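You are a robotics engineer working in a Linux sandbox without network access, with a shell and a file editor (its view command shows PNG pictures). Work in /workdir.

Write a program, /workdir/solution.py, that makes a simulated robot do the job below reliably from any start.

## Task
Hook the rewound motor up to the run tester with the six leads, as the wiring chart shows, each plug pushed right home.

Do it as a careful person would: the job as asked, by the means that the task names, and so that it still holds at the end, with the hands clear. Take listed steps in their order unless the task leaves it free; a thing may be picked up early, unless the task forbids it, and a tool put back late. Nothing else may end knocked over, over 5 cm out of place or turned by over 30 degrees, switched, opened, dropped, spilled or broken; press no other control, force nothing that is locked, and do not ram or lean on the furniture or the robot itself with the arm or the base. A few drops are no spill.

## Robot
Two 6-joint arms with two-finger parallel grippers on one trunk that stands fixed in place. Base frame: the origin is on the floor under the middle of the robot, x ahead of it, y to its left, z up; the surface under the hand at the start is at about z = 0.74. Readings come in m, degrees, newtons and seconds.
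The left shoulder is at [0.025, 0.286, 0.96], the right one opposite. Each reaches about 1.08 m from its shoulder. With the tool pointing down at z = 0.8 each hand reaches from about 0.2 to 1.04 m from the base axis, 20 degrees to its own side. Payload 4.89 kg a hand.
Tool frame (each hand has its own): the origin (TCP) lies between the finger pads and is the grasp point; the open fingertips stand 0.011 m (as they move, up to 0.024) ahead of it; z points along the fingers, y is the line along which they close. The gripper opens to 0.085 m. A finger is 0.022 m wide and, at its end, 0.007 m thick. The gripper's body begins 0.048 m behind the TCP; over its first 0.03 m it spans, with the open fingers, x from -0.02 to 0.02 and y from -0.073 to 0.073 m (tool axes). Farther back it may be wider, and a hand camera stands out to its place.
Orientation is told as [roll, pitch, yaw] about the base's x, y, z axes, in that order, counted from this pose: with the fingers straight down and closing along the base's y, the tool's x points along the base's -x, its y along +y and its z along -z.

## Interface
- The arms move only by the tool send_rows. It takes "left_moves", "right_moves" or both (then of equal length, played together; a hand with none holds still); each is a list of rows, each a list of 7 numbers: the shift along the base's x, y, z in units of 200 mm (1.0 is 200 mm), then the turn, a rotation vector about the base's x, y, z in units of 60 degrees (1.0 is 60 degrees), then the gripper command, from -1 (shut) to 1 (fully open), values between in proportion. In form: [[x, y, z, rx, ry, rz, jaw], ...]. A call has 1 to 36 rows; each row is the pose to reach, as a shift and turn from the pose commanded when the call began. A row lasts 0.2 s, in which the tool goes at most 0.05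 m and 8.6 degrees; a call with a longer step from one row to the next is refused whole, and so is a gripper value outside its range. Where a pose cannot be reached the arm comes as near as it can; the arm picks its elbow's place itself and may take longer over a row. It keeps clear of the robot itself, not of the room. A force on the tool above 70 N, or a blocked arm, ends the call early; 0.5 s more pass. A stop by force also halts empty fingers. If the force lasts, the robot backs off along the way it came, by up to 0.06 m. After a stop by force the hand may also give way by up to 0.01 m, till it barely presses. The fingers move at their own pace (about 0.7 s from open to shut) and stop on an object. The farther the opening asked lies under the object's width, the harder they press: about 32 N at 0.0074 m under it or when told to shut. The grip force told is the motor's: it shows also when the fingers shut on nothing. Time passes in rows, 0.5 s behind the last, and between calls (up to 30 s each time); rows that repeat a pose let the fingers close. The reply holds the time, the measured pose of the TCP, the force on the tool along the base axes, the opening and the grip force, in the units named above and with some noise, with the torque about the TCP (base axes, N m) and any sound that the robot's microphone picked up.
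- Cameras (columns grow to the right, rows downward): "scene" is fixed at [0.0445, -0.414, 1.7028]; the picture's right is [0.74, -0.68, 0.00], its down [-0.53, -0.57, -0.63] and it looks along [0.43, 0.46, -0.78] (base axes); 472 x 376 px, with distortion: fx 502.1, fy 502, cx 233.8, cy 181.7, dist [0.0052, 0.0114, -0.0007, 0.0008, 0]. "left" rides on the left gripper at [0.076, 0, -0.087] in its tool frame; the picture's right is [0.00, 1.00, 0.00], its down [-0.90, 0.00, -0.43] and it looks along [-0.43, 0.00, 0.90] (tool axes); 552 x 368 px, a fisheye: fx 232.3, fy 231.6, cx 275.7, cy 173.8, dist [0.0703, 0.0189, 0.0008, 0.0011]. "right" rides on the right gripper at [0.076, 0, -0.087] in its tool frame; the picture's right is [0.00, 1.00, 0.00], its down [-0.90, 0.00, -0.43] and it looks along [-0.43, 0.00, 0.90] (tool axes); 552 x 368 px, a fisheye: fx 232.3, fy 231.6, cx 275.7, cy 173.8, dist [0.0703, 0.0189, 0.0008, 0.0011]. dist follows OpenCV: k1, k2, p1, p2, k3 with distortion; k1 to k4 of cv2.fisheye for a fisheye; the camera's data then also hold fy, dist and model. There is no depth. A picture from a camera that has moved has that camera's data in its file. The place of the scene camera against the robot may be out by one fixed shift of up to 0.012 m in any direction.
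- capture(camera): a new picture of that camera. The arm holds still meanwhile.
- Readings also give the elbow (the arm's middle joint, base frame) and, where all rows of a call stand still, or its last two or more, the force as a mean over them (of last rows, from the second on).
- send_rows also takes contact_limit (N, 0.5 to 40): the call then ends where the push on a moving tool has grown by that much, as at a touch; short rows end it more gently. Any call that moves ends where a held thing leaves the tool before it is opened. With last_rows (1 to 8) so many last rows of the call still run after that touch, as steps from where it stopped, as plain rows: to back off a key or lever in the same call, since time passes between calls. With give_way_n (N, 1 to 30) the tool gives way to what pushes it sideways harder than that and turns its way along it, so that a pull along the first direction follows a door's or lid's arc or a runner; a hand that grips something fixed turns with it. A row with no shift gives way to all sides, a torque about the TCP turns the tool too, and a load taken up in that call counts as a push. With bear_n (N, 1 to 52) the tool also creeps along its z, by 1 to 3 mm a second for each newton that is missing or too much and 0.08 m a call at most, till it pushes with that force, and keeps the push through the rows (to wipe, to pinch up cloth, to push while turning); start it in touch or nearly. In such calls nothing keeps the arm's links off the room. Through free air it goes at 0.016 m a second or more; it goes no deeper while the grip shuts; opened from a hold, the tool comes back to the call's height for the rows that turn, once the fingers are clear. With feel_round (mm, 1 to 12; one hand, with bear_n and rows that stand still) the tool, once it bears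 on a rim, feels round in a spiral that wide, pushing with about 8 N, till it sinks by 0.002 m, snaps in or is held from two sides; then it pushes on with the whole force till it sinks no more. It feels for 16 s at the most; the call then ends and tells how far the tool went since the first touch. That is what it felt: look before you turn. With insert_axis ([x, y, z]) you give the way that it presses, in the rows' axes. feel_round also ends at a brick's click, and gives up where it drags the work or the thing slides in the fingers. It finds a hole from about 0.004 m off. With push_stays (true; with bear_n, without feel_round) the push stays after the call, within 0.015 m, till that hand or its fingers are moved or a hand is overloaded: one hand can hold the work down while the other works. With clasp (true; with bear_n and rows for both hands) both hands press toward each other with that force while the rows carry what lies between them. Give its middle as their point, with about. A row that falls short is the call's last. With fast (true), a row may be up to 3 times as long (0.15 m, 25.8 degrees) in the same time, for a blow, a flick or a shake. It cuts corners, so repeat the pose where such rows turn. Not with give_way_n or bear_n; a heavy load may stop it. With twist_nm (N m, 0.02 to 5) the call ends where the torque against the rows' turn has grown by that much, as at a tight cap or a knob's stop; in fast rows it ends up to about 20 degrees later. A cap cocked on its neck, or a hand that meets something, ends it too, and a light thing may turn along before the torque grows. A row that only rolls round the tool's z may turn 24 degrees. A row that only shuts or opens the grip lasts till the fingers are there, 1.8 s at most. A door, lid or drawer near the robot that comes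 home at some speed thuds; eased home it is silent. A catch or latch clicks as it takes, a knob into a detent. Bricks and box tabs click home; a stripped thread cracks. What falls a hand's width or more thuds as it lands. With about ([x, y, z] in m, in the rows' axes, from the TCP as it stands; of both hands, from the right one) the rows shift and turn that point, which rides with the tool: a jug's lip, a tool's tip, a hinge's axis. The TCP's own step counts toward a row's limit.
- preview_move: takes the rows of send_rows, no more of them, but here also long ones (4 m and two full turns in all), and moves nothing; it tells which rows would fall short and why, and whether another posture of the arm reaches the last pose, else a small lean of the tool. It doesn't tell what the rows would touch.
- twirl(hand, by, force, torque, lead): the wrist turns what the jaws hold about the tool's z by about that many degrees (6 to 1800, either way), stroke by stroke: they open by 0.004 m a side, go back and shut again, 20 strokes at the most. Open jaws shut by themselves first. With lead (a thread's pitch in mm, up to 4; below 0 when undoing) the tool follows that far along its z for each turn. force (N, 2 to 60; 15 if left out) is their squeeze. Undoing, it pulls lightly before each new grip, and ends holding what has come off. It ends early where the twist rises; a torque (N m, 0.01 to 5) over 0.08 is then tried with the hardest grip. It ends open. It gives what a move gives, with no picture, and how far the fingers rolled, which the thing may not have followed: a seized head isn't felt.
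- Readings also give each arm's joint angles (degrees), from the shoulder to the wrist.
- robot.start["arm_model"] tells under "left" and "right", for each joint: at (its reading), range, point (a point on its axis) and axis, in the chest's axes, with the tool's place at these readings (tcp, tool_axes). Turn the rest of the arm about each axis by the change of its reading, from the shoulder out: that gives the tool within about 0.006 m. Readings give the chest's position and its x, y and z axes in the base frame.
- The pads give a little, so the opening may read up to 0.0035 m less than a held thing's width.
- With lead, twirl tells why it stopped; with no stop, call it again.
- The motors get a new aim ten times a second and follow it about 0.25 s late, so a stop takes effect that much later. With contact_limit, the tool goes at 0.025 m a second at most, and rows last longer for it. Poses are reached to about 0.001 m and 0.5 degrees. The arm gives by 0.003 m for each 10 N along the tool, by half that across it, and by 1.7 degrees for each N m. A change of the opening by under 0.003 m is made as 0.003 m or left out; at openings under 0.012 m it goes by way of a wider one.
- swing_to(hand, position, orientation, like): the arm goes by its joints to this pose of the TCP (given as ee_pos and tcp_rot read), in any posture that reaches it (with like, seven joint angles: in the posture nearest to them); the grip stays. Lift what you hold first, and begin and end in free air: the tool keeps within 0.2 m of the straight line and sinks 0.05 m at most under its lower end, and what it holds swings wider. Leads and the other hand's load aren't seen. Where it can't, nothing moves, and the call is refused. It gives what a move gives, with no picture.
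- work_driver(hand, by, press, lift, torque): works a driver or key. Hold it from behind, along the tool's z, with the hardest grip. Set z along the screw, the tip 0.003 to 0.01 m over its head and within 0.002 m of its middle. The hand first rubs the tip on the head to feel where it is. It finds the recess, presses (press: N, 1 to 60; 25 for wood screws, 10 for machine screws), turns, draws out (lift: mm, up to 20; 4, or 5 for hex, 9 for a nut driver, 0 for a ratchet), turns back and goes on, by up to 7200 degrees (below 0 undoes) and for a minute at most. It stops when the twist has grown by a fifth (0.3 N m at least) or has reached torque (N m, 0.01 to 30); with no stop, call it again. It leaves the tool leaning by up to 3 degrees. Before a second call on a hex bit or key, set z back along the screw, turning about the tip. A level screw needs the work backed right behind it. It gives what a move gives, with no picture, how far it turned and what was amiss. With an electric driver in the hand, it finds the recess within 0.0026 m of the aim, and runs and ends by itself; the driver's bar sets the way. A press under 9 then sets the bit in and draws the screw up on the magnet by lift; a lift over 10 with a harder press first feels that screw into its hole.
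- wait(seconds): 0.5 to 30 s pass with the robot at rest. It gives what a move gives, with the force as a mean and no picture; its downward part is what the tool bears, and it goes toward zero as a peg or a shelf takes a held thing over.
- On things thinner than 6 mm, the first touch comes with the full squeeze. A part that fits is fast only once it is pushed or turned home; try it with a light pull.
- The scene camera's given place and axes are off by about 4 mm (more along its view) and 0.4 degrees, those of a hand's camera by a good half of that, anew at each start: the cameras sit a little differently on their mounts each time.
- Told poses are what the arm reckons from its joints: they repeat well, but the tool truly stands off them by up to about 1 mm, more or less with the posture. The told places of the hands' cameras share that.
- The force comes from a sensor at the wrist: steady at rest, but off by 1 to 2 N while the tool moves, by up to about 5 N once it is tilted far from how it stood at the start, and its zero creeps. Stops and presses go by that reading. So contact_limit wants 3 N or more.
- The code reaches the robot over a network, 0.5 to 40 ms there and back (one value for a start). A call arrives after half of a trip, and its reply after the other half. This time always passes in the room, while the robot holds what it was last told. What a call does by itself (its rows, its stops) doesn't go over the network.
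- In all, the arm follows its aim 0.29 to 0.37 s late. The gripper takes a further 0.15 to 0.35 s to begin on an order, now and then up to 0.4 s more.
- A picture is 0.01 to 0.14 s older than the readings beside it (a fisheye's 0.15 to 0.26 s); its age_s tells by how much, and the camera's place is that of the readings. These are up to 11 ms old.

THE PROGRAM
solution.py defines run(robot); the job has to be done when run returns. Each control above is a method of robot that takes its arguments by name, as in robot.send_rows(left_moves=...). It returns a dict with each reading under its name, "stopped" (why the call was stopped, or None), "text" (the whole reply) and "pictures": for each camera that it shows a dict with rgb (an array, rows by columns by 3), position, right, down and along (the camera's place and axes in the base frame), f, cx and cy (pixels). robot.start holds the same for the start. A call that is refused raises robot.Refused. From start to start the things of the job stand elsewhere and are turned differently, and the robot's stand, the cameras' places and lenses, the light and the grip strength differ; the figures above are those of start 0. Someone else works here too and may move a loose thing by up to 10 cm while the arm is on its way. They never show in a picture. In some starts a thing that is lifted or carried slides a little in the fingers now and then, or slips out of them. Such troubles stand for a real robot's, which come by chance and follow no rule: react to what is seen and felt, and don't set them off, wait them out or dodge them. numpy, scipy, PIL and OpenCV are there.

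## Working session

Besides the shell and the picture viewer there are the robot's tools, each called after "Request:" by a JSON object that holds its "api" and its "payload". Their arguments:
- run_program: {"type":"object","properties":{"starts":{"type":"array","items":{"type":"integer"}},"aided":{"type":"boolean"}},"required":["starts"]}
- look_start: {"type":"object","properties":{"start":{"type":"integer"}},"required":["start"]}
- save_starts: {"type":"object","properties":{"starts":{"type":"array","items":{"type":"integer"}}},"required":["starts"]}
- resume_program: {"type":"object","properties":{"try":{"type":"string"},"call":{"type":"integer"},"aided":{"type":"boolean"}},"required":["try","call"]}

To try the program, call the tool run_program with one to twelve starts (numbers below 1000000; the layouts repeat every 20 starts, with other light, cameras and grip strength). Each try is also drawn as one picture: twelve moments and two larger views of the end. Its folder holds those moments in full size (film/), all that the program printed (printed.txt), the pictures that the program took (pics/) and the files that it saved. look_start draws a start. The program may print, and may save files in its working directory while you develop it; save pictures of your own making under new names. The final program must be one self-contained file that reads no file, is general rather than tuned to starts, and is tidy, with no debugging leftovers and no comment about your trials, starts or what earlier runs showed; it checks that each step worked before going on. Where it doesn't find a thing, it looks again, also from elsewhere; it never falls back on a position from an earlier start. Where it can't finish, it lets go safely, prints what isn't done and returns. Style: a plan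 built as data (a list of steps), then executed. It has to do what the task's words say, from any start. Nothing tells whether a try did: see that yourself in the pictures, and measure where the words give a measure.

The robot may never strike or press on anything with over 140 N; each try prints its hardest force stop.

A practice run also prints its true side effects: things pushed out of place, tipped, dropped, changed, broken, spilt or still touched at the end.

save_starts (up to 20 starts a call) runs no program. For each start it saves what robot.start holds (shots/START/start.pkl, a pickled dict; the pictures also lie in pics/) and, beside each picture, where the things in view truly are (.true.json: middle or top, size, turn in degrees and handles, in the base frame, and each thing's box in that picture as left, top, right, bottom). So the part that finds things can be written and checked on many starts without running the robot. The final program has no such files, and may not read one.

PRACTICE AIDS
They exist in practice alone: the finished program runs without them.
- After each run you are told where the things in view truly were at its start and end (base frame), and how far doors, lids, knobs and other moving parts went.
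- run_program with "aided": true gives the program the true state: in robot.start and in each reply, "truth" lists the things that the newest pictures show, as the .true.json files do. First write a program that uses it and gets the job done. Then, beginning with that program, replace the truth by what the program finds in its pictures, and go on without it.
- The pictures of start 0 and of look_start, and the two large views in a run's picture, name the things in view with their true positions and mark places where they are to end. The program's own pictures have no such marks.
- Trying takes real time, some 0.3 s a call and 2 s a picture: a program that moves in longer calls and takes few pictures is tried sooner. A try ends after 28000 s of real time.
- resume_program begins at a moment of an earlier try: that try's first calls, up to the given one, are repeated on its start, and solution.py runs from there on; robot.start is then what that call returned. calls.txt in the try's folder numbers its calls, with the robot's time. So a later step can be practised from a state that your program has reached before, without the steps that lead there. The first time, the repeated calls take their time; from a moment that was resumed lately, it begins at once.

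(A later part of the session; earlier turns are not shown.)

```bash
cd /workdir; cat src/30_plugs.py src/40_arm.py
```

```text
# ---------------------------------------------------------------- finding plugs and cords

# A lying plug: the middle of its body, the way its pin points, and how well it matched.
Plug = namedtuple("Plug", "colour centre azimuth score")


def distinct(plugs, apart):
    """The best of the sightings, each plug once."""
    kept = []
    for plug in sorted(plugs, key=lambda plug: -plug.score):
        offsets = [(plug.centre - other.centre) @ np.array([heading(other.azimuth) / 2, heading(other.azimuth + 90)]).T
                   for other in kept]
        if all(np.linalg.norm(offset) > apart for offset in offsets):
            kept.append(plug)
    return kept


def plug_outline():
    """Sample points round a plug (along and across, from its body's middle), and how far it covers each."""
    along, across = (a.ravel() for a in np.meshgrid(np.arange(-12, 11) * 0.002, np.arange(-8, 9) * 0.00125))
    off_pin = (along < BODY / 2) | (np.abs(across) > 0.003)
    along, across = along[off_pin], across[off_pin]

    def box(back, front, half_width):
        inside = np.minimum(np.minimum(along - back, front - along), half_width - np.abs(across))
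        return np.clip(0.5 + inside / 0.0035, 0, 1)

    return along, across, np.maximum(box(-BODY / 2, BODY / 2, PLUG_RADIUS), box(-1, 0, 0.0035))


ALONG, ACROSS, COVER = plug_outline()
SPINE = (np.abs(ALONG) < 0.011) & (np.abs(ACROSS) < 0.002)
FLANKS = [(np.abs(ALONG) < 0.011) & (np.abs(ACROSS - side) < 0.0005) for side in (-0.00375, 0.00375)]


class Flat:
    """A view laid flat at the height of a lying plug, with a map of each lead colour."""

    def __init__(self, view, centre, half, devices, step=0.001, z=TABLE + PLUG_RADIUS):
        self.view = view
        self.grid = grid = Grid((centre[0] - half, centre[0] + half), (centre[1] - half, centre[1] + half), z, step)
        points = grid.points()
        self.rgb = view.sample(points)
        self.seen = cv2.resize(self.in_sight(points[1::3, 1::3], devices).astype(np.uint8), grid.shape[::-1]) > 0
        white, self.bench = self.whiteness()
        self.maps = {"white": white}
        for colour, tint in tints(self.rgb).items():
            tint = np.clip(tint, 0, 1) * self.seen
            self.maps[colour] = tint - cv2.morphologyEx(grid.blur(tint, 0.001), cv2.MORPH_OPEN, grid.disc(0.035))
        self.busy = (np.max(list(self.maps.values()), axis=0) > 0.45).astype(np.float32)

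    def in_sight(self, points, devices):
        """Which of the points show in the picture, covered neither by the gripper nor by a device."""
        column, row = np.moveaxis(self.view.project(points) - (self.view.picture["cx"], self.view.picture["cy"]), -1, 0)
        sight = points - self.view.position
        seen = ((row > 3 - self.view.picture["cy"]) & (row < 14 + 0.45 * np.maximum(np.abs(column) - 60, 0))
                & (np.hypot(column, row) < 260) & (-sight[..., 2] > 0.58 * np.linalg.norm(sight, axis=-1)))
        for device in devices:
            seen &= ~device.hides(points, self.view.position)
        return seen

    def whiteness(self):
        """How white each place is against the bench round it, and where the bench is."""
        light = self.rgb.min(-1)
        grey = self.seen & (np.ptp(self.rgb, axis=-1) < 0.14 * light)
        if grey.sum() < 100:
            return np.zeros_like(light), grey
        grey &= light > 0.5 * np.median(light[grey])
        share = self.grid.blur(grey.astype(np.float32), 0.012)
        filled = np.where(grey, light, self.grid.blur(light * grey, 0.012) / (share + 1e-9))
        ground = cv2.medianBlur(np.clip(filled, 0, 255).astype(np.uint8), int(0.05 / self.grid.step) | 1) + np.float32(0)
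        span = np.maximum(np.minimum(0.4 * ground, 0.75 * (250 - ground)), 25)
        bench = share > 0.4 * self.grid.blur(self.seen.astype(np.float32), 0.012)
        return np.clip((light - ground) / span, 0, 1.2) * (bench & self.seen), bench

    def match(self, colour, poses):
        """How well a plug at each pose (x, y, azimuth) explains the colour's map, up to 1."""
        x, y, angle = poses[:, :1], poses[:, 1:2], np.radians(poses[:, 2:])
        points = np.stack([x + ALONG * np.cos(angle) - ACROSS * np.sin(angle),
                           y + ALONG * np.sin(angle) + ACROSS * np.cos(angle)], -1)
        values = self.grid.read(self.maps[colour], points)
        flanks = np.minimum(*(values[:, flank].mean(1) for flank in FLANKS))
        stoutness = flanks / np.maximum(values[:, SPINE].mean(1), 0.7)
        values -= values.mean(1, keepdims=True)
        likeness = values @ unit(COVER - COVER.mean()) / np.sqrt((values ** 2).sum(1) + 0.005 * len(COVER))
        return likeness * np.clip(stoutness / 0.7, 0.1, 1)

    def refine(self, colour, pose):
        moves = np.stack(np.meshgrid(*[(-1, 0, 1)] * 3), -1).reshape(-1, 3)
        for size in (2, 2, 1, 1, 1, 0.5, 0.5, 0.25, 0.25):
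            poses = pose + moves * size * (0.001, 0.001, 3)
            scores = self.match(colour, poses)
            pose = poses[np.argmax(scores)]
        return pose, scores.max()

    def cord_behind(self, colour, pose):
        """How plainly a cord leaves the tail of a plug at that pose."""
        tail = np.r_[pose[:2], 0] - heading(pose[2]) * (BODY / 2 + TAIL / 2)
        rays = np.array([tail - np.outer(np.arange(0.008, 0.026, 0.003), heading(pose[2] + bend))
                         for bend in range(-30, 31, 5)])
        return np.minimum(self.grid.read(self.maps[colour], rays), 0.5).mean(1).max() / 0.5

    def plugs(self, colour):
        """The lying plugs of that colour, best first."""
        grid, found = self.grid, []
        solid = grid.blur(self.maps[colour], 0.003)
        peaks = (solid > 0.3) & (solid == cv2.dilate(solid, grid.disc(0.012))) & self.bench
        rows, columns = np.nonzero(peaks)
        shifts = np.arange(-3, 4) * 0.003
        trials = np.stack(np.meshgrid(shifts, shifts, np.arange(0, 360, 15)), -1).reshape(-1, 3)
        for i in np.argsort(-solid[rows, columns])[:24]:
            poses = trials + np.r_[grid.point(columns[i], rows[i])[:2], 0]
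            scores = self.match(colour, poses)
            if scores.max() < 0.5:
                continue
            along_best = np.abs(wrap(poses[:, 2] - poses[np.argmax(scores), 2])) < 90
            for way in (along_best, ~along_best):
                pose, score = self.refine(colour, poses[np.argmax(scores * way)])
                score *= 0.75 + 0.25 * self.cord_behind(colour, pose)
                found.append(Plug(colour, np.r_[pose[:2], grid.z], wrap(pose[2]), float(score)))
        return distinct([plug for plug in found if plug.score > 0.65], 0.01)

    def shows(self, point):
        """Whether the point and the bench close round it are in the view."""
        ring = point + 0.03 * np.array([heading(angle) for angle in range(0, 360, 45)])
        return self.grid.read(self.seen.astype(np.float32), ring).min() > 0.5

    def clutter(self, plug, hold, skew, opening):
        """How much lies where the fingers would come down beside the plug, and their best shift sideways."""
        ahead, across = heading(plug.azimuth + skew), heading(plug.azimuth + skew + 90)
        spot = plug.centre + (BODY / 2 - hold.back) * heading(plug.azimuth)
        reach = opening / 2 + 0.009
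        u, v = (a.reshape(-1, 1) for a in np.meshgrid(np.arange(-0.009, 0.0091, 0.0015), np.arange(-reach, reach, 0.001)))
        amounts = []
        for aside in (0, -0.002, 0.002):
            points = spot + u * ahead + (v + aside) * across
            beside = np.abs((points - plug.centre) @ heading(plug.azimuth + 90)) > PLUG_RADIUS + 0.0025
            amounts.append((self.grid.read(self.busy, points[beside]).sum() / 50 + 20 * abs(aside), aside))
        return min(amounts)

# ---------------------------------------------------------------- the arms

JOINTS = [0, 1, 3, 4, 5, 6]
TOOL_DOWN = np.diag([-1.0, 1.0, -1.0])
FULL_OPENING = 0.085
CAMERA = np.array([0.076, 0.0, -0.087])
FINGER_CORNER = np.array([-0.011, 0.0, 0.0235])
# Balls (x, y, z, radius) that cover the nearly shut gripper; the first FINGER_BALLS are its fingertips.
FINGER_BALLS = 4
GRIPPER = np.array(
    [(0, s * y, z, r) for y, z, r in ((0.008, 0.012, 0.012), (0.012, -0.010, 0.014), (0.026, -0.027, 0.015),
                                      (0.040, -0.044, 0.014), (0.053, -0.062, 0.015), (0.028, -0.072, 0.024))
     for s in (-1, 1)]
    + [(0, 0, -0.10, 0.04), (0, 0, -0.14, 0.04), (0, 0, -0.18, 0.043), (0, 0, -0.242, 0.06),
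       (0.083, 0, -0.102, 0.028), (0.05, 0, -0.12, 0.015)])

Pose = namedtuple("Pose", "position rotation")


def shifted(pose, shift):
    return Pose(pose.position + shift, pose.rotation)


def yawed(rotation, degrees):
    return turn(np.radians(degrees) * UP) @ rotation


class Kinematics:
    """One arm's joints, in the posture family that it starts in."""

    def __init__(self, start, side):
        model, chest = start["arm_model"][side], np.array(start["chest position"])
        self.home = np.radians(model["at"])[JOINTS]
        self.limits = np.radians(model["range"])[JOINTS]
        self.points = np.array(model["point"])[JOINTS] + chest
        self.axes = np.array([unit(model["axis"][j]) for j in JOINTS])
        self.tool = Pose(np.array(model["tcp"]) + chest,
                         Rotation.from_matrix(np.array(model["tool_axes"]).T).as_matrix())

    def forward(self, joints):
        """The tool's pose, and a point on and the direction of each joint's axis."""
        rotation, shift, points, axes = np.eye(3), np.zeros(3), np.empty((6, 3)), np.empty((6, 3))
        for i, change in enumerate(joints - self.home):
            points[i], axes[i] = rotation @ self.points[i] + shift, rotation @ self.axes[i]
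            rotation = rotation @ turn(self.axes[i] * change)
            shift = points[i] - rotation @ self.points[i]
        return Pose(rotation @ self.tool.position + shift, rotation @ self.tool.rotation), points, axes

    def inverse(self, pose, near=None):
        """The joints that reach the pose well inside their ranges, or None."""
        joints = np.array(self.home if near is None else near)
        for _ in range(40):
            now, points, axes = self.forward(joints)
            error = np.r_[pose.position - now.position, 0.3 * cv2.Rodrigues(pose.rotation @ now.rotation.T)[0][:, 0]]
            if np.linalg.norm(error) < 2e-4:
                if near is None:
                    joints[5] = np.radians(wrap(np.degrees(joints[5])))
                margin = np.minimum(joints - self.limits[:, 0], self.limits[:, 1] - joints)
                regular = joints[2] > np.radians(22) and np.radians(22) < joints[4] < np.radians(158)
                return joints if regular and margin.min() > np.radians(2.5) else None
            jacobian = np.vstack([np.cross(axes, now.position - points).T, 0.3 * axes.T])
            change = np.linalg.solve(jacobian.T @ jacobian + 1e-4 * np.eye(6), jacobian.T @ error)
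            joints += change * min(1, 0.5 / np.abs(change).max())
        return None

    def balls(self, joints):
        """Balls (x, y, z, radius) that cover the gripper and the arm."""
        pose, points, axes = self.forward(joints)
        gripper = np.column_stack([pose.position + GRIPPER[:, :3] @ pose.rotation.T, GRIPPER[:, 3]])
        upper_end = points[2] + axes[1] * ((points[1] - points[2]) @ axes[1])
        links = [(points[1], upper_end, 0.07, 5), (points[2], points[3], 0.06, 7), (points[3], points[4], 0.06, 3)]
        return np.vstack([gripper] + [np.column_stack([np.linspace(a, b, n), np.full(n, radius)])
                                      for a, b, radius, n in links])


class Hand:
    """One arm: what it was last told and what it last read."""

    def __init__(self, robot, side):
        self.side, self.arm = side, Kinematics(robot.start, side)
        self.mount = np.zeros(6)
        self.hold, self.way_back = None, []
        self.read(robot.start)
        self.pose, self.jaw = self.measured, 2 * min(self.opening / FULL_OPENING, 1) - 1

    def read(self, reply):
        side = self.side
        rotation = Rotation.from_euler("xyz", reply[side + "_tcp_rot"], degrees=True).as_matrix() @ TOOL_DOWN
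        self.measured = Pose(np.array(reply[side + "_ee_pos"]), rotation)
        self.joints = np.radians(reply[side + "_joint angles"])[JOINTS]
        self.force = np.array(reply[side + "_ft_force"])
        self.opening = reply[side + "_opening"]

    def set_opening(self, opening):
        self.jaw = 2 * opening / FULL_OPENING - 1

    def rows(self, poses):
        return [[*((pose.position - self.pose.position) / 0.2).tolist(),
                 *(np.degrees(turn_between(self.pose.rotation, pose.rotation)) / 60).tolist(), float(self.jaw)]
                for pose in poses]

    def swung(self, pose, position):
        """A pose at the position that leaves the wrist about as it is in the given pose."""
        axis = self.arm.points[0]
        return Pose(position, yawed(pose.rotation, bearing(position - axis) - bearing(pose.position - axis)))

    def tip(self):
        return self.measured.position + self.measured.rotation @ self.hold.tip


def between(a, b, share):
    return Pose(a.position + (b.position - a.position) * share,
                turn(turn_between(a.rotation, b.rotation) * share) @ a.rotation)


def paced(poses, step=0.04, angle=8.0):
    """Evenly spaced rows along a line of poses, none longer than step metres or angle degrees."""
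    marks = np.cumsum([0] + [max(np.linalg.norm(b.position - a.position) / step,
                                 np.degrees(np.linalg.norm(turn_between(a.rotation, b.rotation))) / angle, 1e-6)
                             for a, b in zip(poses, poses[1:])])
    places = np.interp(np.linspace(0, marks[-1], int(np.ceil(marks[-1])) + 1)[1:], marks, np.arange(len(poses)))
    firsts = np.minimum(places.astype(int), len(poses) - 2)
    return [between(poses[i], poses[i + 1], place - i) for i, place in zip(firsts, places)]


def turning(points, first, last, yaw):
    """Poses along the points that go from the first orientation to the last by way of that yaw."""
    marks = np.cumsum([0, *(np.linalg.norm(np.diff(points, axis=0), axis=1) + 1e-6)])
    rest = turn_between(first, yawed(last, -yaw))
    places = np.union1d(marks, np.linspace(0, marks[-1], 13))
    return [Pose(np.array([np.interp(place, marks, axis) for axis in np.transpose(points)]),
                 yawed(turn(rest * place / marks[-1]) @ first, yaw * place / marks[-1])) for place in places]


def facing(azimuth, tilt):
    """The tool leaning tilt degrees from straight down, its fingers and its camera towards the azimuth."""
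    ahead, tilt = heading(azimuth), np.radians(tilt)
    return tool_frame(ahead * np.sin(tilt) - UP * np.cos(tilt), ahead)


def viewpoint(target, distance, rotation):
    """The pose from which the hand's camera sees the target in the part of the picture free of fingers."""
    return Pose(target - rotation @ (CAMERA + distance * np.array([-0.21, 0, 0.98])), rotation)


class Hold:
    """How a plug sits in the fingers: their tilt when they took it and how far behind its front they grip."""

    def __init__(self, tilt, back, lift=0.0007):
        self.tilt, self.back = tilt, back
        self.pin = np.array([np.cos(np.radians(tilt)), 0, np.sin(np.radians(tilt))])
        self.under = np.array([-self.pin[2], 0, self.pin[0]])
        self.tip = FINGER_CORNER - (PLUG_RADIUS - lift) * self.under + (back + PIN) * self.pin

    def lying(self, plug, skew=0.0, aside=0.0):
        """The tool's pose, fingertips on the bench, about a lying plug."""
        rotation = facing(plug.azimuth + skew, self.tilt)
        spot = plug.centre + (BODY / 2 - self.back) * heading(plug.azimuth) + aside * rotation[:, 1]
        return Pose(np.r_[spot[:2], TABLE] - rotation @ FINGER_CORNER, rotation)

    def azimuth(self, rotation):
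        """The way the pin points, or would point if it were pitched up level."""
        return bearing(rotation @ (self.pin - self.under))

    def entering(self, device, socket, spin, depth=0.0):
        """The tool's pose, spun about the pin by spin degrees, with the pin that deep in the socket."""
        upright = device.axes[:, 0] if abs(device.inward[2]) > 0.5 else -UP
        under = turn(np.radians(spin) * device.inward) @ upright
        rotation = tool_frame(self.pin[2] * device.inward + self.pin[0] * under, device.inward)
        return Pose(device.socket(socket) + depth * device.inward - rotation @ self.tip, rotation)
```

```bash
cd /workdir; cat src/50_cell.py src/60_job.py
```

```text
# ---------------------------------------------------------------- moving about the bench

TRUNK_RADIUS = 0.13
PARKING = {"left": (0.27, 0.44, 1.3), "right": (0.34, -0.62, 1.24)}


class Setback(Exception):
    """A step did not work this time."""


class Cell:
    """Both hands, what is known to stand on the bench, and safe moves among it."""

    def __init__(self, robot):
        self.robot = robot
        self.hands = {side: Hand(robot, side) for side in ("left", "right")}
        self.devices = {}
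        self.plugged = set()
        self.snapped = False

    def other(self, hand):
        return self.hands["right" if hand.side == "left" else "left"]

    def middle(self):
        return np.mean([device.origin for device in self.devices.values()], axis=0)

    def look(self, hand):
        return View(self.robot.capture(camera=hand.side)["pictures"][hand.side], hand.mount)

    def play(self, paths, **options):
        """Send each hand along its rows of poses; returns the reply."""
        count = max(len(path) for path in paths.values())
        calls = -(-count // 36)
        size = -(-count // calls)
        for first in range(0, count, size):
            parts = {hand: [path[min(i, len(path) - 1)] for i in range(first, min(first + size, count))]
                     for hand, path in paths.items()}
            reply = self.robot.send_rows(**{hand.side + "_moves": hand.rows(part) for hand, part in parts.items()},
                                         **options)
            self.snapped |= "snap" in reply["text"]
            for hand in self.hands.values():
                hand.read(reply)
            short = reply["stopped"] or "bear_n" in options or "as far as the arm can" in reply["text"]
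            for hand, part in parts.items():
                hand.pose = hand.measured if short else part[-1]
            if short:
                break
        return reply

    def move(self, hand, *poses, step=0.04, rest=0, **options):
        """Move straight through the poses and stay there for rest more rows."""
        return self.play({hand: paced([hand.pose, *poses], step) + [poses[-1]] * rest}, **options)

    def set_fingers(self, hand, opening):
        hand.set_opening(opening)
        return self.play({hand: [hand.pose]})

    def clearance(self, hand, joints, fingers=True, cords=False, alone=False):
        """The least gap between the arm and the room, the devices, the plugs in them and the other arm."""
        balls = hand.arm.balls(joints)
        centres, radii = balls[:, :3], balls[:, 3]
        gaps = [centres[FINGER_BALLS:, 2] - radii[FINGER_BALLS:] - TABLE,
                (np.hypot(centres[:, 0], centres[:, 1]) - radii - TRUNK_RADIUS)[:len(GRIPPER)]]
        if not alone:
            other = self.other(hand)
            others = other.arm.balls(other.joints)
            gaps.append((np.linalg.norm(centres[:, None] - others[:, :3], axis=2) - others[:, 3]).min(1) - radii - 0.02)
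        if len(self.devices) == len(MODELS):
            x, y, z = (centres - self.middle()).T
            chart = np.column_stack([0.17 + 0.25 * np.maximum(z - 0.1, 0) - x, np.abs(y) - 0.28, z - 0.48])
            gaps += [np.linalg.norm(np.maximum(chart, 0), axis=1) - radii, 0.675 - y - radii, 0.45 - x - radii]
        if not fingers:
            centres, radii = centres[FINGER_BALLS:], radii[FINGER_BALLS:]
        elif hand.hold:
            tool = hand.arm.forward(joints)[0]
            centres, radii = np.vstack([centres, tool.position + tool.rotation @ hand.hold.tip]), np.r_[radii, 0.008]
        gaps += [device.distance(centres) - radii for device in self.devices.values()]
        for name, socket in self.plugged:
            device = self.devices[name]
            for out, radius in [(0.008, 0.007), (0.022, 0.007), (0.034, 0.005)] + [(0.055, 0.025)] * cords:
                gaps.append(np.linalg.norm(centres - device.socket(socket) + out * device.inward, axis=1)
                            - radii - radius)
        return min(gap.min() for gap in gaps)

    def room_at(self, hand, pose, **options):
        """The clearance at a pose, with the other arm out of the way; minus one where it is out of reach."""
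        joints = hand.arm.inverse(pose)
        return -1.0 if joints is None else self.clearance(hand, joints, alone=True, **options)

    def clearest(self, hand, lines, joints=None):
        """The first line of poses that keeps clear of everything, or else one that only brushes past cords."""
        first, best, best_gap = hand.joints if joints is None else joints, None, -np.inf
        for line in lines:
            gaps, joints = [self.clearance(hand, first, cords=True)], first
            for pose in line:
                joints = hand.arm.inverse(pose, joints)
                if joints is None:
                    break
                gaps.append(self.clearance(hand, joints, cords=True))
            else:
                wanted = np.full(len(gaps), 0.015)
                wanted[:4] = np.minimum(wanted[:4], gaps[0] - 0.002)
                wanted[-4:] = np.minimum(wanted[-4:], gaps[-1] - 0.002)
                gap = min(gaps - wanted)
                if gap >= 0:
                    return line
                if gap > best_gap:
                    best, best_gap = line, gap
        if best_gap < -0.014:
            raise Setback("there is no clear way for the %s hand" % hand.side)
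        return best

    def routes(self, hand, goal, height):
        """Lines of poses to the goal that cross at that height or more."""
        start, first, last = hand.pose, hand.joints, hand.arm.inverse(goal)
        if last is None:
            return
        shares = np.linspace(0, 1, 13)
        rotations = [hand.arm.forward(first + (last - first) * share)[0].rotation for share in shares]
        rotations[0], rotations[-1] = start.rotation, goal.rotation
        for rise, bow in [(0, 0), (0.04, 0), (0.02, 0.06), (0.08, 0), (0.08, 0.08), (0.13, 0), (0.13, 0.12),
                          (0.2, 0), (0.2, 0.12), (0.28, 0.06), (0.1, -0.08)]:
            a, b = (np.r_[p.position[:2], max(p.position[2], height + rise)] for p in (start, goal))
            crossing = [Pose(a + (b - a) * share + np.sin(np.pi * share) * np.array([-bow, 0, rise / 2]), rotation)
                        for share, rotation in zip(shares, rotations)]
            yield [between(start, crossing[0], 0.5), *crossing, between(crossing[-1], goal, 0.5), goal]

    def travel(self, goals, height=TABLE + 0.1, rest=2):
        """Take each hand to its goal by a clear route."""
        paths = {hand: paced([hand.pose, *self.clearest(hand, self.routes(hand, goal, height))]) + [goal] * rest
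                 for hand, goal in goals.items()}
        reply = self.play(paths)
        for hand, goal in goals.items():
            if reply["stopped"] or np.linalg.norm(hand.measured.position - goal.position) > 0.01:
                raise Setback("the %s hand did not arrive" % hand.side)

    def park(self, hand):
        goal = Pose(np.array(PARKING[hand.side]), facing(180, 0))
        if np.linalg.norm(hand.pose.position - goal.position) > 0.02:
            self.travel({hand: goal}, height=TABLE + 0.25, rest=0)


# ---------------------------------------------------------------- the job

NARROW = 0.021
# For each device: how the hand may be spun about the pin (best first), and from how far it looks before it enters.
SPINS = {"motor": (50, 65, 35, 80, 20, 95, 5, -10, -25), "tester": (10, 0, 20, -10, 30, -20, 40, -30)}
STANDOFF = {"motor": 0.075, "tester": 0.05}
Grasp = namedtuple("Grasp", "cost hand plug hold skew aside opening")


class Job(Cell):
    """The steps of the job."""

    def __init__(self, robot):
        super().__init__(robot)
        self.loose = {lead: [] for lead in LEADS}

    # ------------------------------------------------------------ looking

    def take_turn(self, hand):
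        self.park(self.other(hand))

    def survey(self):
        """Find both devices, measure how the hands' cameras sit, and note where the plugs lie."""
        for hand in self.hands.values():
            hand.set_opening(NARROW)
        views = []
        for x, y in ((0.46, 0.21), (0.62, 0.27), (0.78, 0.21), (0.40, 0.4), (0.62, 0.16)):
            self.travel({hand: Pose(np.array([x, y * side, 1.04]), facing(180, 0))
                         for hand, side in zip(self.hands.values(), (1, -1))})
            views += [(hand.side, self.look(hand)) for hand in self.hands.values()]
            found = {name: locate_device(name, [view for _, view in views]) for name in MODELS if len(views) > 2}
            if found and all(found.values()):
                break
        else:
            raise Setback("the motor or the tester is not to be seen")
        self.devices = found
        for hand in reversed(list(self.hands.values())):
            self.take_turn(hand)
            views += [(hand.side, view) for view in self.circle_devices(hand)]
        mounts, self.devices = calibrate(self.devices, [
            (side, name, sighting) for side, view in views for name, device in self.devices.items()
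            for sighting in find_discs(view, device, 0.009)])
        for side, mount in mounts.items():
            self.hands[side].mount = mount
        log("mounts", mounts, {n: d.pose for n, d in self.devices.items()})
        flats = [Flat(view.remounted(mounts[side]), view.position, 0.36, self.devices.values())
                 for side, view in views[:4]]
        self.sort_plugs(flats)
        log("loose", {k: [(p.centre[:2], round(p.azimuth), round(p.score, 2)) for p in v] for k, v in self.loose.items()})

    def circle_devices(self, hand):
        """Close views of both devices from several sides."""
        motor, tester = self.devices["motor"], self.devices["tester"]
        panel, face = motor.point(0, 0, motor.model.height), tester.point(-0.06, 0, tester.model.height)
        side = 1 if hand.side == "left" else -1
        stations = [(face, 0.17, tester.pose[2], 40), (face, 0.2, tester.pose[2] + 60 * side, 25),
                    (panel, 0.17, 30 * side, 12), (panel, 0.17, 100 * side, 12), (panel, 0.18, 180, 5)]
        for target, distance, azimuth, tilt in stations:
            pose = viewpoint(target, distance, facing(azimuth, tilt))
            if self.room_at(hand, pose) > 0.02:
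                self.travel({hand: pose})
                yield self.look(hand)

    def on_bench(self, plug):
        x, y, _ = plug.centre - self.middle()
        return -0.32 < x < 0.17 and abs(y) < 0.66

    def sort_plugs(self, flats):
        for colour in COLOURS:
            plugs = distinct([plug for flat in flats for plug in flat.plugs(colour) if self.on_bench(plug)], 0.011)
            leads = [lead for lead in LEADS if LEADS[lead].colour == colour]
            plugs = sorted(plugs[:2 * len(leads)], key=lambda plug: plug.centre[1])
            if len(leads) == 1 or len(plugs) < 2:
                self.loose[leads[0]] = plugs
            else:
                cut = np.argmax(np.diff([plug.centre[1] for plug in plugs])) + 1
                self.loose[leads[0]], self.loose[leads[1]] = plugs[:cut], plugs[cut:]

    def inspect(self, hand, point, azimuth):
        """A flat view of the bench round the point, from straight above it."""
        for change in (0, 30, -30, 60, -60, 100, -100, 140, -140, 180):
            for distance in (0.23, 0.28, 0.34):
                pose = viewpoint(point, distance, facing(azimuth + change, 12))
                if self.room_at(hand, pose, cords=True) > 0.02:
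                    self.travel({hand: pose}, height=pose.position[2])
                    return Flat(self.look(hand), point, 0.16, self.devices.values())
        raise Setback("a place on the bench cannot be looked at")

    def note_plugs(self, lead, flat):
        """Bring the lead's known plugs up to date with a view; returns those that it shows."""
        shown = [plug for plug in flat.plugs(LEADS[lead].colour) if self.on_bench(plug) and plug.score > 0.75]
        unseen = [plug for plug in self.loose[lead] if not flat.shows(plug.centre)]
        self.loose[lead] = distinct(shown + unseen, 0.011)[:2]
        return shown

    def recheck(self, hand, name):
        """Correct a device's place by what the hand sees of it now."""
        view, device = self.look(hand), self.devices[name]
        sightings = find_discs(view, device, 0.009)
        fitted, agreeing = fit_device(device, sightings, 0.5)
        log("recheck", name, len(sightings), agreeing, (fitted.pose - device.pose) * (1000, 1000, 1))
        if agreeing >= 2:
            self.devices[name] = fitted

    # ------------------------------------------------------------ choosing

    def best_spin(self, hand, hold, name, socket):
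        """The cost of the best way for this hand to put a plug so held into the socket, and its spin."""
        device, ways = self.devices[name], [(np.inf, None)]
        for rank, spin in enumerate(SPINS[name]):
            if 0.15 * rank > min(ways, key=lambda way: way[0])[0]:
                break
            room = self.room_at(hand, hold.entering(device, socket, spin, PIN), fingers=False)
            if room > 0 and self.room_at(hand, hold.entering(device, socket, spin, -STANDOFF[name])) > 0:
                ways.append((0.15 * rank + 100 * max(0.012 - room, 0), spin))
        return min(ways, key=lambda way: way[0])

    def best_grasp(self, plugs, name, socket, flat=None):
        """The best way to take one of the plugs for that socket, or None."""
        best = Grasp(np.inf, *[None] * 6)
        for hand in self.hands.values():
            for tilt in (45, 35):
                hold = Hold(tilt, 0.020)
                entry, spin = self.best_spin(hand, hold, name, socket)
                if spin is None:
                    continue
                roll = hand.arm.inverse(hold.entering(self.devices[name], socket, spin))[5]
                for plug in plugs:
                    for skew in (0, 10, -10, 20, -20, 30, -30, 40, -40):
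                        cost = entry + (45 - tilt) / 20 + (skew / 25) ** 2
                        pose = hold.lying(plug, skew)
                        joints = hand.arm.inverse(pose) if cost < best.cost else None
                        if joints is None:
                            continue
                        room = min(self.clearance(hand, joints, alone=True),
                                   self.room_at(hand, shifted(pose, 0.06 * UP)))
                        opening = NARROW + 0.0003 * abs(skew)
                        clutter, aside = flat.clutter(plug, hold, skew, opening) if flat else (0, 0)
                        cost += abs(joints[5] - roll) / 3 + 120 * max(0.014 - room, 0) + 8 * clutter
                        if room > 0.003 and cost < best.cost:
                            best = Grasp(cost, hand, plug, hold, skew, aside, opening)
        return best if best.hand else None

    # ------------------------------------------------------------ handling

    def touch_bench(self, hand, pose):
        """Lower the fingertips to the bench; returns how far above it they met something."""
        self.move(hand, shifted(pose, 0.016 * UP), step=0.02, rest=1)
        self.move(hand, shifted(pose, -0.004 * UP), step=0.003, contact_limit=4)
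        return hand.measured.position[2] - pose.position[2]

    def holding(self, hand):
        return 0.0085 < hand.opening < 0.0135

    def pick(self, lead, name, socket):
        """Take a loose plug of the lead; returns the hand that holds it."""
        grasp = self.best_grasp(self.loose[lead], name, socket)
        if not grasp:
            raise Setback("no plug of the lead can be taken")
        self.take_turn(grasp.hand)
        flat = self.inspect(grasp.hand, grasp.plug.centre, grasp.plug.azimuth + grasp.skew)
        grasp = self.best_grasp(self.note_plugs(lead, flat), name, socket, flat)
        if not grasp:
            raise Setback("the plug is not where it was")
        hand, pose = grasp.hand, grasp.hold.lying(grasp.plug, grasp.skew, grasp.aside)
        log("grasp", hand.side, round(grasp.cost, 2), grasp.plug, grasp.hold.tilt, grasp.skew, grasp.aside,
            flat.clutter(grasp.plug, grasp.hold, grasp.skew, grasp.opening))
        self.take_turn(hand)
        hand.set_opening(grasp.opening)
        self.travel({hand: shifted(pose, 0.06 * UP)}, rest=0)
        height = self.touch_bench(hand, pose)
        log("touch", round(height * 1000, 1))
        if height > 0.004:
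            self.move(hand, shifted(pose, 0.06 * UP))
            raise Setback("something is under the fingers")
        self.move(hand, shifted(hand.pose, 0.0008 * UP))
        self.set_fingers(hand, 0)
        if not self.holding(hand):
            self.set_fingers(hand, NARROW)
            self.move(hand, shifted(pose, 0.06 * UP))
            raise Setback("the fingers missed the plug")
        hand.hold = grasp.hold
        self.loose[lead] = [plug for plug in self.loose[lead] if plug is not grasp.plug]
        self.look(hand)
        self.move(hand, shifted(hand.pose, 0.06 * UP), step=0.015)
        return hand

    def depth(self, hand, name, socket):
        device = self.devices[name]
        tip = hand.measured.position + hand.measured.rotation @ hand.hold.tip
        log("   tip", (tip - device.socket(socket)) @ device.axes * 1000)
        return (tip - device.socket(socket)) @ device.inward

    def push(self, hand, name, socket, depth, force):
        """Push the pin on to that depth with at most that force; tells whether it snapped home."""
        way = (depth - self.depth(hand, name, socket)) * self.devices[name].inward
        return "snap" in self.move(hand, shifted(hand.pose, way), step=0.003, contact_limit=force)["text"]

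    def insert(self, hand, name, socket):
        hold = hand.hold
        _, spin = self.best_spin(hand, hold, name, socket)
        self.travel({hand: hold.entering(self.devices[name], socket, spin, -STANDOFF[name])}, height=TABLE + 0.12)
        if not self.holding(hand):
            raise Setback("the plug slipped out")
        self.recheck(hand, name)
        device = self.devices[name]
        self.move(hand, hold.entering(device, socket, spin, -0.006), step=0.015, rest=2)
        self.look(hand)
        home = self.push(hand, name, socket, 0.008, 7)
        if not home and self.depth(hand, name, socket) < 0.004:
            reply = self.play({hand: [hand.pose] * 2}, bear_n=12, feel_round=5, insert_axis=device.inward.tolist())
            home = "snap" in reply["text"]
        for force in (16, 26):
            if not home and self.depth(hand, name, socket) > 0.004:
                home = self.push(hand, name, socket, PIN + 0.003 + 0.0002 * force, force)
        log("home", home, self.depth(hand, name, socket))
        self.look(hand)
        if not home:
            self.move(hand, hold.entering(device, socket, spin, -0.03), step=0.01)
            raise Setback("the plug did not go home")
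        hand.pose = hand.measured
        self.set_fingers(hand, NARROW)
        hand.hold = None
        self.plugged[name, socket] = True
        self.move(hand, shifted(hand.pose, -0.07 * hand.pose.rotation[:, 2]), step=0.02, rest=2)
        self.look(hand)

    def connect(self, lead, name):
        socket = getattr(LEADS[lead], name)
        for attempt in range(2):
            try:
                hand = self.pick(lead, name, socket)
                self.insert(hand, name, socket)
                return
            except Setback as setback:
                log("SETBACK", lead, name, setback)
                print(lead, name, setback)
                for hand in self.hands.values():
                    if hand.hold:
                        self.set_fingers(hand, NARROW)
                        hand.hold = None
```

```bash
cd /workdir; for f in dev/build.sh dev/hooks.py dev/e7.py dev/e9.py dev/res.py dev/lg.py dev/pm.py dev/load.py dev/fake.py tmp/t3.py tmp/h2.py; do echo "=== $f"; cat $f; done; ls tmp | head -100
```

```text
=== dev/build.sh
#!/bin/sh
cd /workdir; cat src/*.py dev/hooks.py "$@" > solution.py; python -m py_compile solution.py && wc -l solution.py
=== dev/hooks.py

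# ---- dev hooks
import time, pickle, sys
_T0=time.time();_LOG=open('log.txt','w');_N=[0,0,0.]
def log(*a):
    _LOG.write(f'[{time.time()-_T0:5.0f}s c{_N[0]} t={_N[2]}] '+' '.join(str(x) for x in a)+'\n');_LOG.flush()
np.set_printoptions(precision=4,suppress=True,linewidth=200)
class Spy:
    def __init__(s,r): s.r=r;s.start=r.start;s.Refused=r.Refused;s.last=r.start
    def __getattr__(s,n):
        f=getattr(s.r,n)
        def g(**k):
            r=f(**k);_N[0]+=1
            if 't' in r:_N[2]=r['t'];s.last=r
            if n=='capture':
                c=k['camera'];p=dict(r['pictures'][c]);log('cap',c)
                p.pop('rgb');pickle.dump(dict(pic=p,last={a:b for a,b in s.last.items() if a!='pictures'},state=_STATE()),open(f'c_{_N[0]:03d}_{c}.pkl','wb'))
            else:
                hs=[h for h in('left','right') if h+'_moves' in k]
                x=' '.join(f"{h[0].upper()}{len(k[h+'_moves'])} p={r[h+'_ee_pos']} r={r[h+'_tcp_rot']} F={r[h+'_ft_force']} o={r[h+'_opening']}" for h in hs if h+'_ee_pos' in r)
                ex=[l[:160] for l in r['text'].split('\n') if not l.startswith(('left_','right_','chest','t:','left joints','right joints'))]
                log(' ',n[:4],x,{a:b for a,b in k.items() if 'moves' not in a and a!='insert_axis'} or '',ex or '')
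            return r
        return g
_CELL=[None]
def _STATE():
    c=_CELL[0]
    if c is None:return None
    return dict(mounts={s:h.mount for s,h in c.hands.items()},devices={n:d.pose for n,d in c.devices.items()},plugged=list(c.plugged),holds={s:(h.hold.tilt,h.hold.back,h.hold.tip) for s,h in c.hands.items() if h.hold},loose={k:[tuple(p) for p in v] for k,v in getattr(c,'loose',{}).items()})
_ci=Cell.__init__
def _init(s,robot,*a,**k): _ci(s,robot,*a,**k);_CELL[0]=s
Cell.__init__=_init
=== dev/e7.py
def run(robot):
    j=Job(Spy(robot));j.survey()
    for lead,names in [("red","tm"),("yellow","tm"),("blue","tm"),("green","tm"),("first white","tm"),("second white","mt")]:
        for n in names:
            log('=====',lead,n);j.connect(lead,{'t':'tester','m':'motor'}[n])
        for h in j.hands.values():j.park(h)
        j.robot.capture(camera='scene')
    print(len(j.plugged),'plugged')
=== dev/e9.py
def swung(hand,pose,position):
    ax=hand.arm.points[0];a=bearing(position-ax)-bearing(pose.position-ax)
    return Pose(position,turn(np.radians(a)*UP)@pose.rotation)
def run(robot):
    j=restore(robot);d=j.devices['tester'];cap=lambda:j.robot.capture(camera='scene');mid=j.middle()
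    for side,lead,lanes in (('right','red',[('L1',-.14,-.46),('T2',-.12,-.46),('L1',-.14,-.46),('T2',-.05,-.47),('PE',-.14,-.47),('T2',-.14,-.46)]),
                            ('left','first white',[('L1',-.18,.36),('T2',-.19,.16),('PE',-.19,.24),('T2',-.19,.16)])):
        h=j.hands[side];j.park(j.other(h));hold=Hold(45,.02)
        p=j.loose[lead][0]
        fl=j.inspect(h,p.centre,p.azimuth);p=min(j.note_plugs(lead,fl),key=lambda p:p.centre[0])
        pose=hold.lying(p);h.set_opening(NARROW);j.travel({h:shifted(pose,.06*UP)},rest=0);j.touch_bench(h,pose);j.move(h,shifted(h.pose,.0008*UP));j.set_fingers(h,0);h.hold=hold
        j.move(h,shifted(h.pose,.15*UP))
        for so,x,y in lanes:
            g=hold.entering(d,so,15 if side=='right' else 0,-.05)
            B=mid+[x,y,0];way=unit((g.position-B)*[1,1,0]);P=B-.04*way+[.04,0,0]
            top=swung(h,g,P+.58*UP)
            j.travel({h:top},height=1.30,rest=5)
            log('lane',so,B);cap()
            j.move(h,swung(h,g,P+.52*UP),swung(h,g,P+.06*way+.49*UP),shifted(g,[-.03,0,.09]),g,step=.03,rest=3);cap()
            j.move(h,shifted(g,[-.03,0,.15]))
        j.travel({h:swung(h,g,mid+[-.1,-.5 if side=='right' else .3,.58])},height=1.3)
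        if side=='right':
            j.travel({h:Pose(mid+[.15,-.52,.06],facing(-60,45))},height=1.3);j.set_fingers(h,NARROW);h.hold=None;j.move(h,shifted(h.pose,.1*UP))
=== dev/res.py
# res.py run call : writes tmp/state.py with restore(robot) -> Job in the state of the last picture up to that call
import sys,glob,pickle,os,numpy as np
r,n=sys.argv[1],int(sys.argv[2])
fs=[f for f in glob.glob(f'/workdir/runs/{r}/c_*.pkl') if int(os.path.basename(f).split('_')[1])<=n]
f=max(fs,key=lambda s:int(os.path.basename(s).split('_')[1]));st=pickle.load(open(f,'rb'))['state']
def L(x):
    if isinstance(x,np.ndarray):return x.tolist()
    if isinstance(x,np.generic):return x.item()
    if isinstance(x,dict):return {k:L(v) for k,v in x.items()}
    if isinstance(x,(list,tuple)):return type(x)(L(v) for v in x)
    return x
open('/workdir/tmp/state.py','w').write(f'''
def restore(robot):
    st={L(st)!r}
    _N[0]={n}
    j=Job(Spy(robot))
    for s,m in st['mounts'].items():j.hands[s].mount=np.array(m)
    j.devices={{n:Device(n,*p) for n,p in st['devices'].items()}}
    for k in st['plugged']:j.plugged[tuple(k)]=True
    for s,h in st['holds'].items():
        j.hands[s].hold=Hold(h[0],h[1]);j.hands[s].hold.tip=np.array(h[2]);j.hands[s].set_opening(0)
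    j.loose={{k:[Plug(p[0],np.array(p[1]),*p[2:]) for p in v] for k,v in st['loose'].items()}}
    return j
''')
print(f)
=== dev/lg.py
# compact log view: lg.py run from to
import sys,re
a,b=int(sys.argv[2]),int(sys.argv[3]);prev=None
for l in open(f'/workdir/runs/{sys.argv[1]}/log.txt'):
    m=re.match(r'\[ *\d+s c(\d+) t=([\d.]+)\] +(.*)',l)
    if not m or not a<=int(m[1])<=b:continue
    x=m[3]
    x=re.sub(r'np\.float\d+\(([^)]*)\)',r'\1',x);x=re.sub(r'; the commanded pose[^"\']*','',x)
    x=x.replace('the force on the tool changed by as much as was asked','LIMIT').replace('stopped in row','row').replace('contact_limit','cl').replace('array','').replace(', ',' ').replace('send ','')
    x=re.sub(r'(\d\.\d{4})\d+',r'\1',x);x=re.sub(r' \((left|right) hand\)','',x)
    if x!=prev:print(m[1],x[:230])
    prev=x
=== dev/pm.py
# montage of program pictures: pm.py cols scale [crop=x0,y0,x1,y1] run:n,n,n ...
exec(open('/workdir/dev/load.py').read())
cols=int(sys.argv[1]);sc=float(sys.argv[2]);ims=[];crop=None
for a in sys.argv[3:]:
    if a.startswith('crop='):crop=[int(v) for v in a[5:].split(',')];continue
    r,ns=a.split(':')
    for n in ns.split(','):
        f=glob.glob(f'/workdir/runs/{r}/c_{int(n):03d}_*.pkl')[0];im=loadc(f)['pic']['rgb'][:,:,::-1]
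        c=np.zeros((376,552,3),np.uint8);c[:im.shape[0],:im.shape[1]]=im
        if crop:c=c[crop[1]:crop[3],crop[0]:crop[2]]
        c=cv2.resize(c,None,fx=sc,fy=sc,interpolation=cv2.INTER_CUBIC)
        cv2.putText(c,r[4:].replace('start','s')+' c'+n,(5,16),0,.5,(255,0,255),2);ims.append(c)
while len(ims)%cols: ims.append(ims[0]*0)
cv2.imwrite('/workdir/tmp/m.png',np.vstack([np.hstack(ims[i:i+cols]) for i in range(0,len(ims),cols)]))
=== dev/load.py
import glob,pickle,time,sys,os,json
for f in sorted(glob.glob('/workdir/src/*.py')):exec(compile(open(f).read(),f,'exec'))
np.set_printoptions(precision=4,suppress=True,linewidth=200)
def png_of(f):
    a,b=os.path.split(f)
    cs=sorted(glob.glob(a+'/c_*.pkl'),key=lambda s:int(os.path.basename(s).split('_')[1]))
    ps=sorted([p for p in glob.glob(a+'/pics/*.png') if not os.path.basename(p).startswith('000')],key=lambda s:int(os.path.basename(s).split('_')[0]))
    return ps[len(ps)-len(cs)+cs.index(f)]
def loadc(f):
    d=pickle.load(open(f,'rb'))
    if 'rgb' not in d['pic']:
        p=png_of(f)
        assert np.allclose(json.load(open(p[:-4]+'.json'))['position'],d['pic']['position'],atol=2e-4),(f,p)
        d['pic']['rgb']=cv2.imread(p)[:,:,::-1].copy()
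    d['side']=f[:-4].split('_')[-1];d['n']=int(os.path.basename(f).split('_')[1])
    return d
def loadrun(r):
    return [loadc(f) for f in sorted(glob.glob(r+'/c_*.pkl'),key=lambda s:int(os.path.basename(s).split('_')[1]))]
def truth(s):
    return json.load(open(f'/workdir/shots/{s%20}/pics/000_scene.true.json'))['things']
=== dev/fake.py
# offline stand-in: kinematics only, for planning tests
exec(open('/workdir/dev/load.py').read())
def log(*a):print(*a)
class Fake:
    def __init__(s,n): s.start=pickle.load(open(f'/workdir/shots/{n%20}/start.pkl','rb'))
def job_from(r,n):
    ds=loadrun(r);vs=[View(d['pic']) for d in ds[:4]]
    j=Job(Fake(n));j.devices={k:locate_device(k,vs) for k in MODELS}
    j.sort_plugs([Flat(v,v.position,.36,j.devices.values()) for v in vs]);return j
=== tmp/t3.py
exec(open('/workdir/dev/fake.py').read())
L=pickle.load(open('tmp/lay.pkl','rb'))
def mk(s):
    j=Job(Fake(s));j.devices={n:Device(n,*p) for n,p in L[s][0].items()};return j
if __name__=='__main__':
  print('right arm at motor, spins -90..60 step 15 (x=ok), in order')
  for s in L:
    j=mk(s);m=j.devices['motor'];t=j.devices['tester'];h=Hold(45,.02);out=[]
    for so in m.model.sockets:
        o=''
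        for sp in range(-90,61,15):
            r=j.room_at(j.hands['right'],h.entering(m,so,sp,PIN),fingers=False);r2=j.room_at(j.hands['right'],h.entering(m,so,sp,-.075))
            o+='.' if min(r,r2)<-.5 else 'x' if min(r,r2)>.004 else 'c'
        out.append(o);j.plugged['motor',so]=1
    j.plugged={}
    o2=[]
    for so in ('L1','PE','T1','T2'):
        o=''
        for sp in range(-45,46,15):
            r=j.room_at(j.hands['right'],h.entering(t,so,sp,PIN),fingers=False)
            o+='.' if r<-.5 else 'x' if r>.004 else 'c'
        o2.append(o)
    mid=j.middle();o3=''
    for y in (-.36,-.40,-.44,-.48,-.52):
        o3+='x' if j.room_at(j.hands['left'],h.lying(Plug('r',mid+[-.14,y,0],-90,1)))>-.5 else '.'
    print('%2d'%s,*out,'|',*o2,'|',o3)
=== tmp/h2.py
exec(open('/workdir/dev/load.py').read())
def held_offset(view, pose, hold):
    """How far the plug in the fingers has slid forward along its pin, or None where its ends don't show plainly."""
    step = 0.0005
    along = np.arange(-0.060, 0.002, step)
    across = np.array([-0.0045, -0.0037, -0.003, 0.003, 0.0037, 0.0045])
    points = hold.tip + along[:, None, None] * hold.pin + across[None, :, None] * np.array([0, 1, 0])
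    strip = np.log(view.sample(pose.position + points @ pose.rotation.T) + 25).reshape(len(along), 2, 3, 3).mean(2)
    change = np.zeros((len(along), 2))
    change[3:-3] = np.linalg.norm(strip[6:] - strip[:-6], axis=-1)
    edges = np.tanh(change / 0.5)
    shifts = np.arange(-0.010, 0.0121, step)
    scores = []
    for shift in shifts:
        front, back = (int(round((shift - PIN - length - along[0]) / step)) for length in (0, BODY - 0.002))
        scores.append(edges[front].mean() - edges[front - 36:front - 6].mean(1).max() - 8 * abs(shift))
    return shifts[np.argmax(scores)], max(scores)
if __name__=='__main__':
  for s in (1,3,4,7):
    ds=[d for d in loadrun(f'runs/008_start{s}') if d['state'] and d['side'] in d['state']['holds']];o=[]
    for i,d in enumerate(ds):
        sd=d['side'];v=View(d['pic'],d['state']['mounts'][sd]);h=Hold(*d['state']['holds'][sd][:2]);r=d['last']
        R=Rotation.from_euler('xyz',r[sd+'_tcp_rot'],degrees=True).as_matrix()@TOOL_DOWN;p=np.array(r[sd+'_ee_pos'])
        x,sc=held_offset(v,Pose(p,R),h)
        if p[2]<.775:o.append('\n')
        o.append('c%d %.1f(%.2f)'%(d['n'],x*1000,sc))
    print(s,*o)
a.py
ba.py
f1.py
h1.py
h2.py
lay.pkl
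lay.png
m.png
m2.png
mos.py
o.py
pl.py
pl2.py
sc0.png
sc1.png
sc2.png
sc3.png
src_v1
state.py
t1.py
t2.py
t3.py
t4.py
t5.py
t6.py
t7.py
t8.py
tiles.pkl
tr.py
```

View /workdir/start0/pics/000_scene.png

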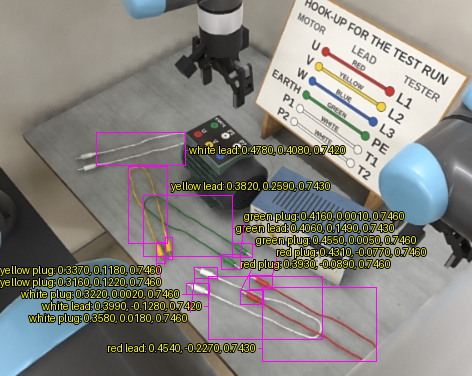

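```bash
cd /workdir; python tmp/h2.py 2>&1 | cut -c1-150 | head -70
```

```text
1 
 c32 1.0(0.69) c35 0.0(0.59) c37 0.0(0.56) c41 0.0(0.50) 
 c74 0.0(0.26) c77 -0.5(0.48) c79 -1.0(0.47) c83 1.0(0.35) 
 c98 4.0(0.46) c101 2.5(0.42) c103 2.0(0.47) c107 8.5(0.17) 
 c117 0.5(0.38) c120 0.0(0.49) c122 0.0(0.36) c127 2.0(0.34) 
 c140 2.5(0.30) c143 1.5(0.50) c145 1.0(0.32) c149 1.0(0.44) 
 c160 2.0(0.65) c163 2.5(0.39) c165 1.5(0.24) c169 2.5(0.45) 
 c188 -5.5(0.15) c191 -6.0(0.22) c193 0.0(0.31) c198 -1.0(0.28) 
 c208 -5.0(0.53) c211 -3.5(0.19) c213 -2.5(0.11) c218 -2.0(0.29) 
 c230 0.0(0.55) c233 0.5(0.57) c235 0.5(0.55) c238 2.0(0.61) 
 c249 -0.5(0.11) c252 -3.5(0.24) c254 -3.5(0.38) c257 5.0(0.28)
3 
 c32 0.5(0.38) c35 1.5(0.61) c37 1.5(0.53) c42 2.0(0.47) 
 c73 0.5(0.38) c76 2.0(0.39) c78 2.0(0.39) c82 1.5(0.43) 
 c97 -3.0(0.43) c100 0.0(0.42) c102 0.0(0.35) c107 -1.0(0.41) 
 c117 -1.5(0.31) c120 1.0(0.39) c122 1.0(0.32) c127 3.5(0.34) 
 c146 0.5(0.46) c149 3.0(0.42) c151 2.5(0.33) c156 -1.5(0.38) 
 c172 0.0(0.42) c175 -5.0(0.22) c177 2.0(0.42) c181 1.0(0.48) 
 c201 -0.5(0.50) c204 -1.0(0.36) c206 0.0(0.57) c211 1.0(0.80) 
 c222 0.0(-0.07)
4 
 c32 1.0(0.60) c35 0.5(0.58) c37 1.0(0.53) c41 1.5(0.71) 
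 c52 0.0(0.61) c55 0.0(0.55) c57 0.0(0.58) c60 -1.5(0.81) 
 c73 0.0(0.41) c77 6.0(0.48) c79 5.5(0.52) c84 -2.5(0.42) 
 c96 -4.5(0.15) c99 9.0(0.29) c101 10.0(0.21) c104 8.5(0.29) 
 c116 -3.0(0.18) c119 -1.0(0.50) c121 -1.0(0.60) c125 -2.5(0.48) 
 c135 0.0(0.22) c138 0.0(0.37) c140 0.0(0.32) c144 -3.0(0.63) 
 c156 -1.0(0.62) c159 -0.5(0.45) c161 -3.0(0.66) c166 -2.5(0.53) 
 c176 0.0(0.54) c179 -1.5(0.52) c181 -1.5(0.58) c186 -2.0(0.32) 
 c198 0.0(0.30) c201 -0.5(0.31) c203 0.0(0.36) c206 -1.5(0.37) 
 c216 0.0(0.34) c219 -6.5(0.27) c221 -0.5(0.36) c225 -3.5(0.62) 
 c237 -2.5(0.35) c240 0.5(0.57) c242 -1.0(0.56) c245 -2.5(0.77)
7 
 c36 0.5(0.60) c39 0.0(0.56) c41 0.0(0.52) c45 2.0(0.53) 
 c56 1.5(0.55) c59 2.5(0.40) c61 3.5(0.42) c64 3.5(0.51) 
 c77 0.5(0.30) c80 -1.0(0.34) c82 -1.0(0.34) c86 1.0(0.25) 
 c98 0.0(0.66) c101 0.0(0.50) c103 1.0(0.46) c108 -0.5(0.60) 
 c121 0.5(0.43) c124 0.0(0.34) c126 0.0(0.24) c131 1.5(0.36) 
 c143 -0.5(0.47) c146 0.0(0.42) c148 0.0(0.54) c153 -4.0(0.53) 
 c166 -0.5(0.38) c169 -1.0(0.46) c171 -1.5(0.37) c175 1.0(0.47) 
 c187 -2.0(0.60) c190 0.0(0.49) c192 -1.0(0.38) c197 -1.0(0.70) 
 c210 -1.0(0.26) c213 -7.0(0.27) c215 0.0(0.26) c220 -6.5(0.24) 
 c232 -0.5(0.41) c235 6.0(0.39) c237 0.0(0.47) c242 1.5(0.61) 
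 c253 -4.5(0.18) c256 -2.5(0.43) c258 -3.0(0.44) c263 -4.5(0.20)
```

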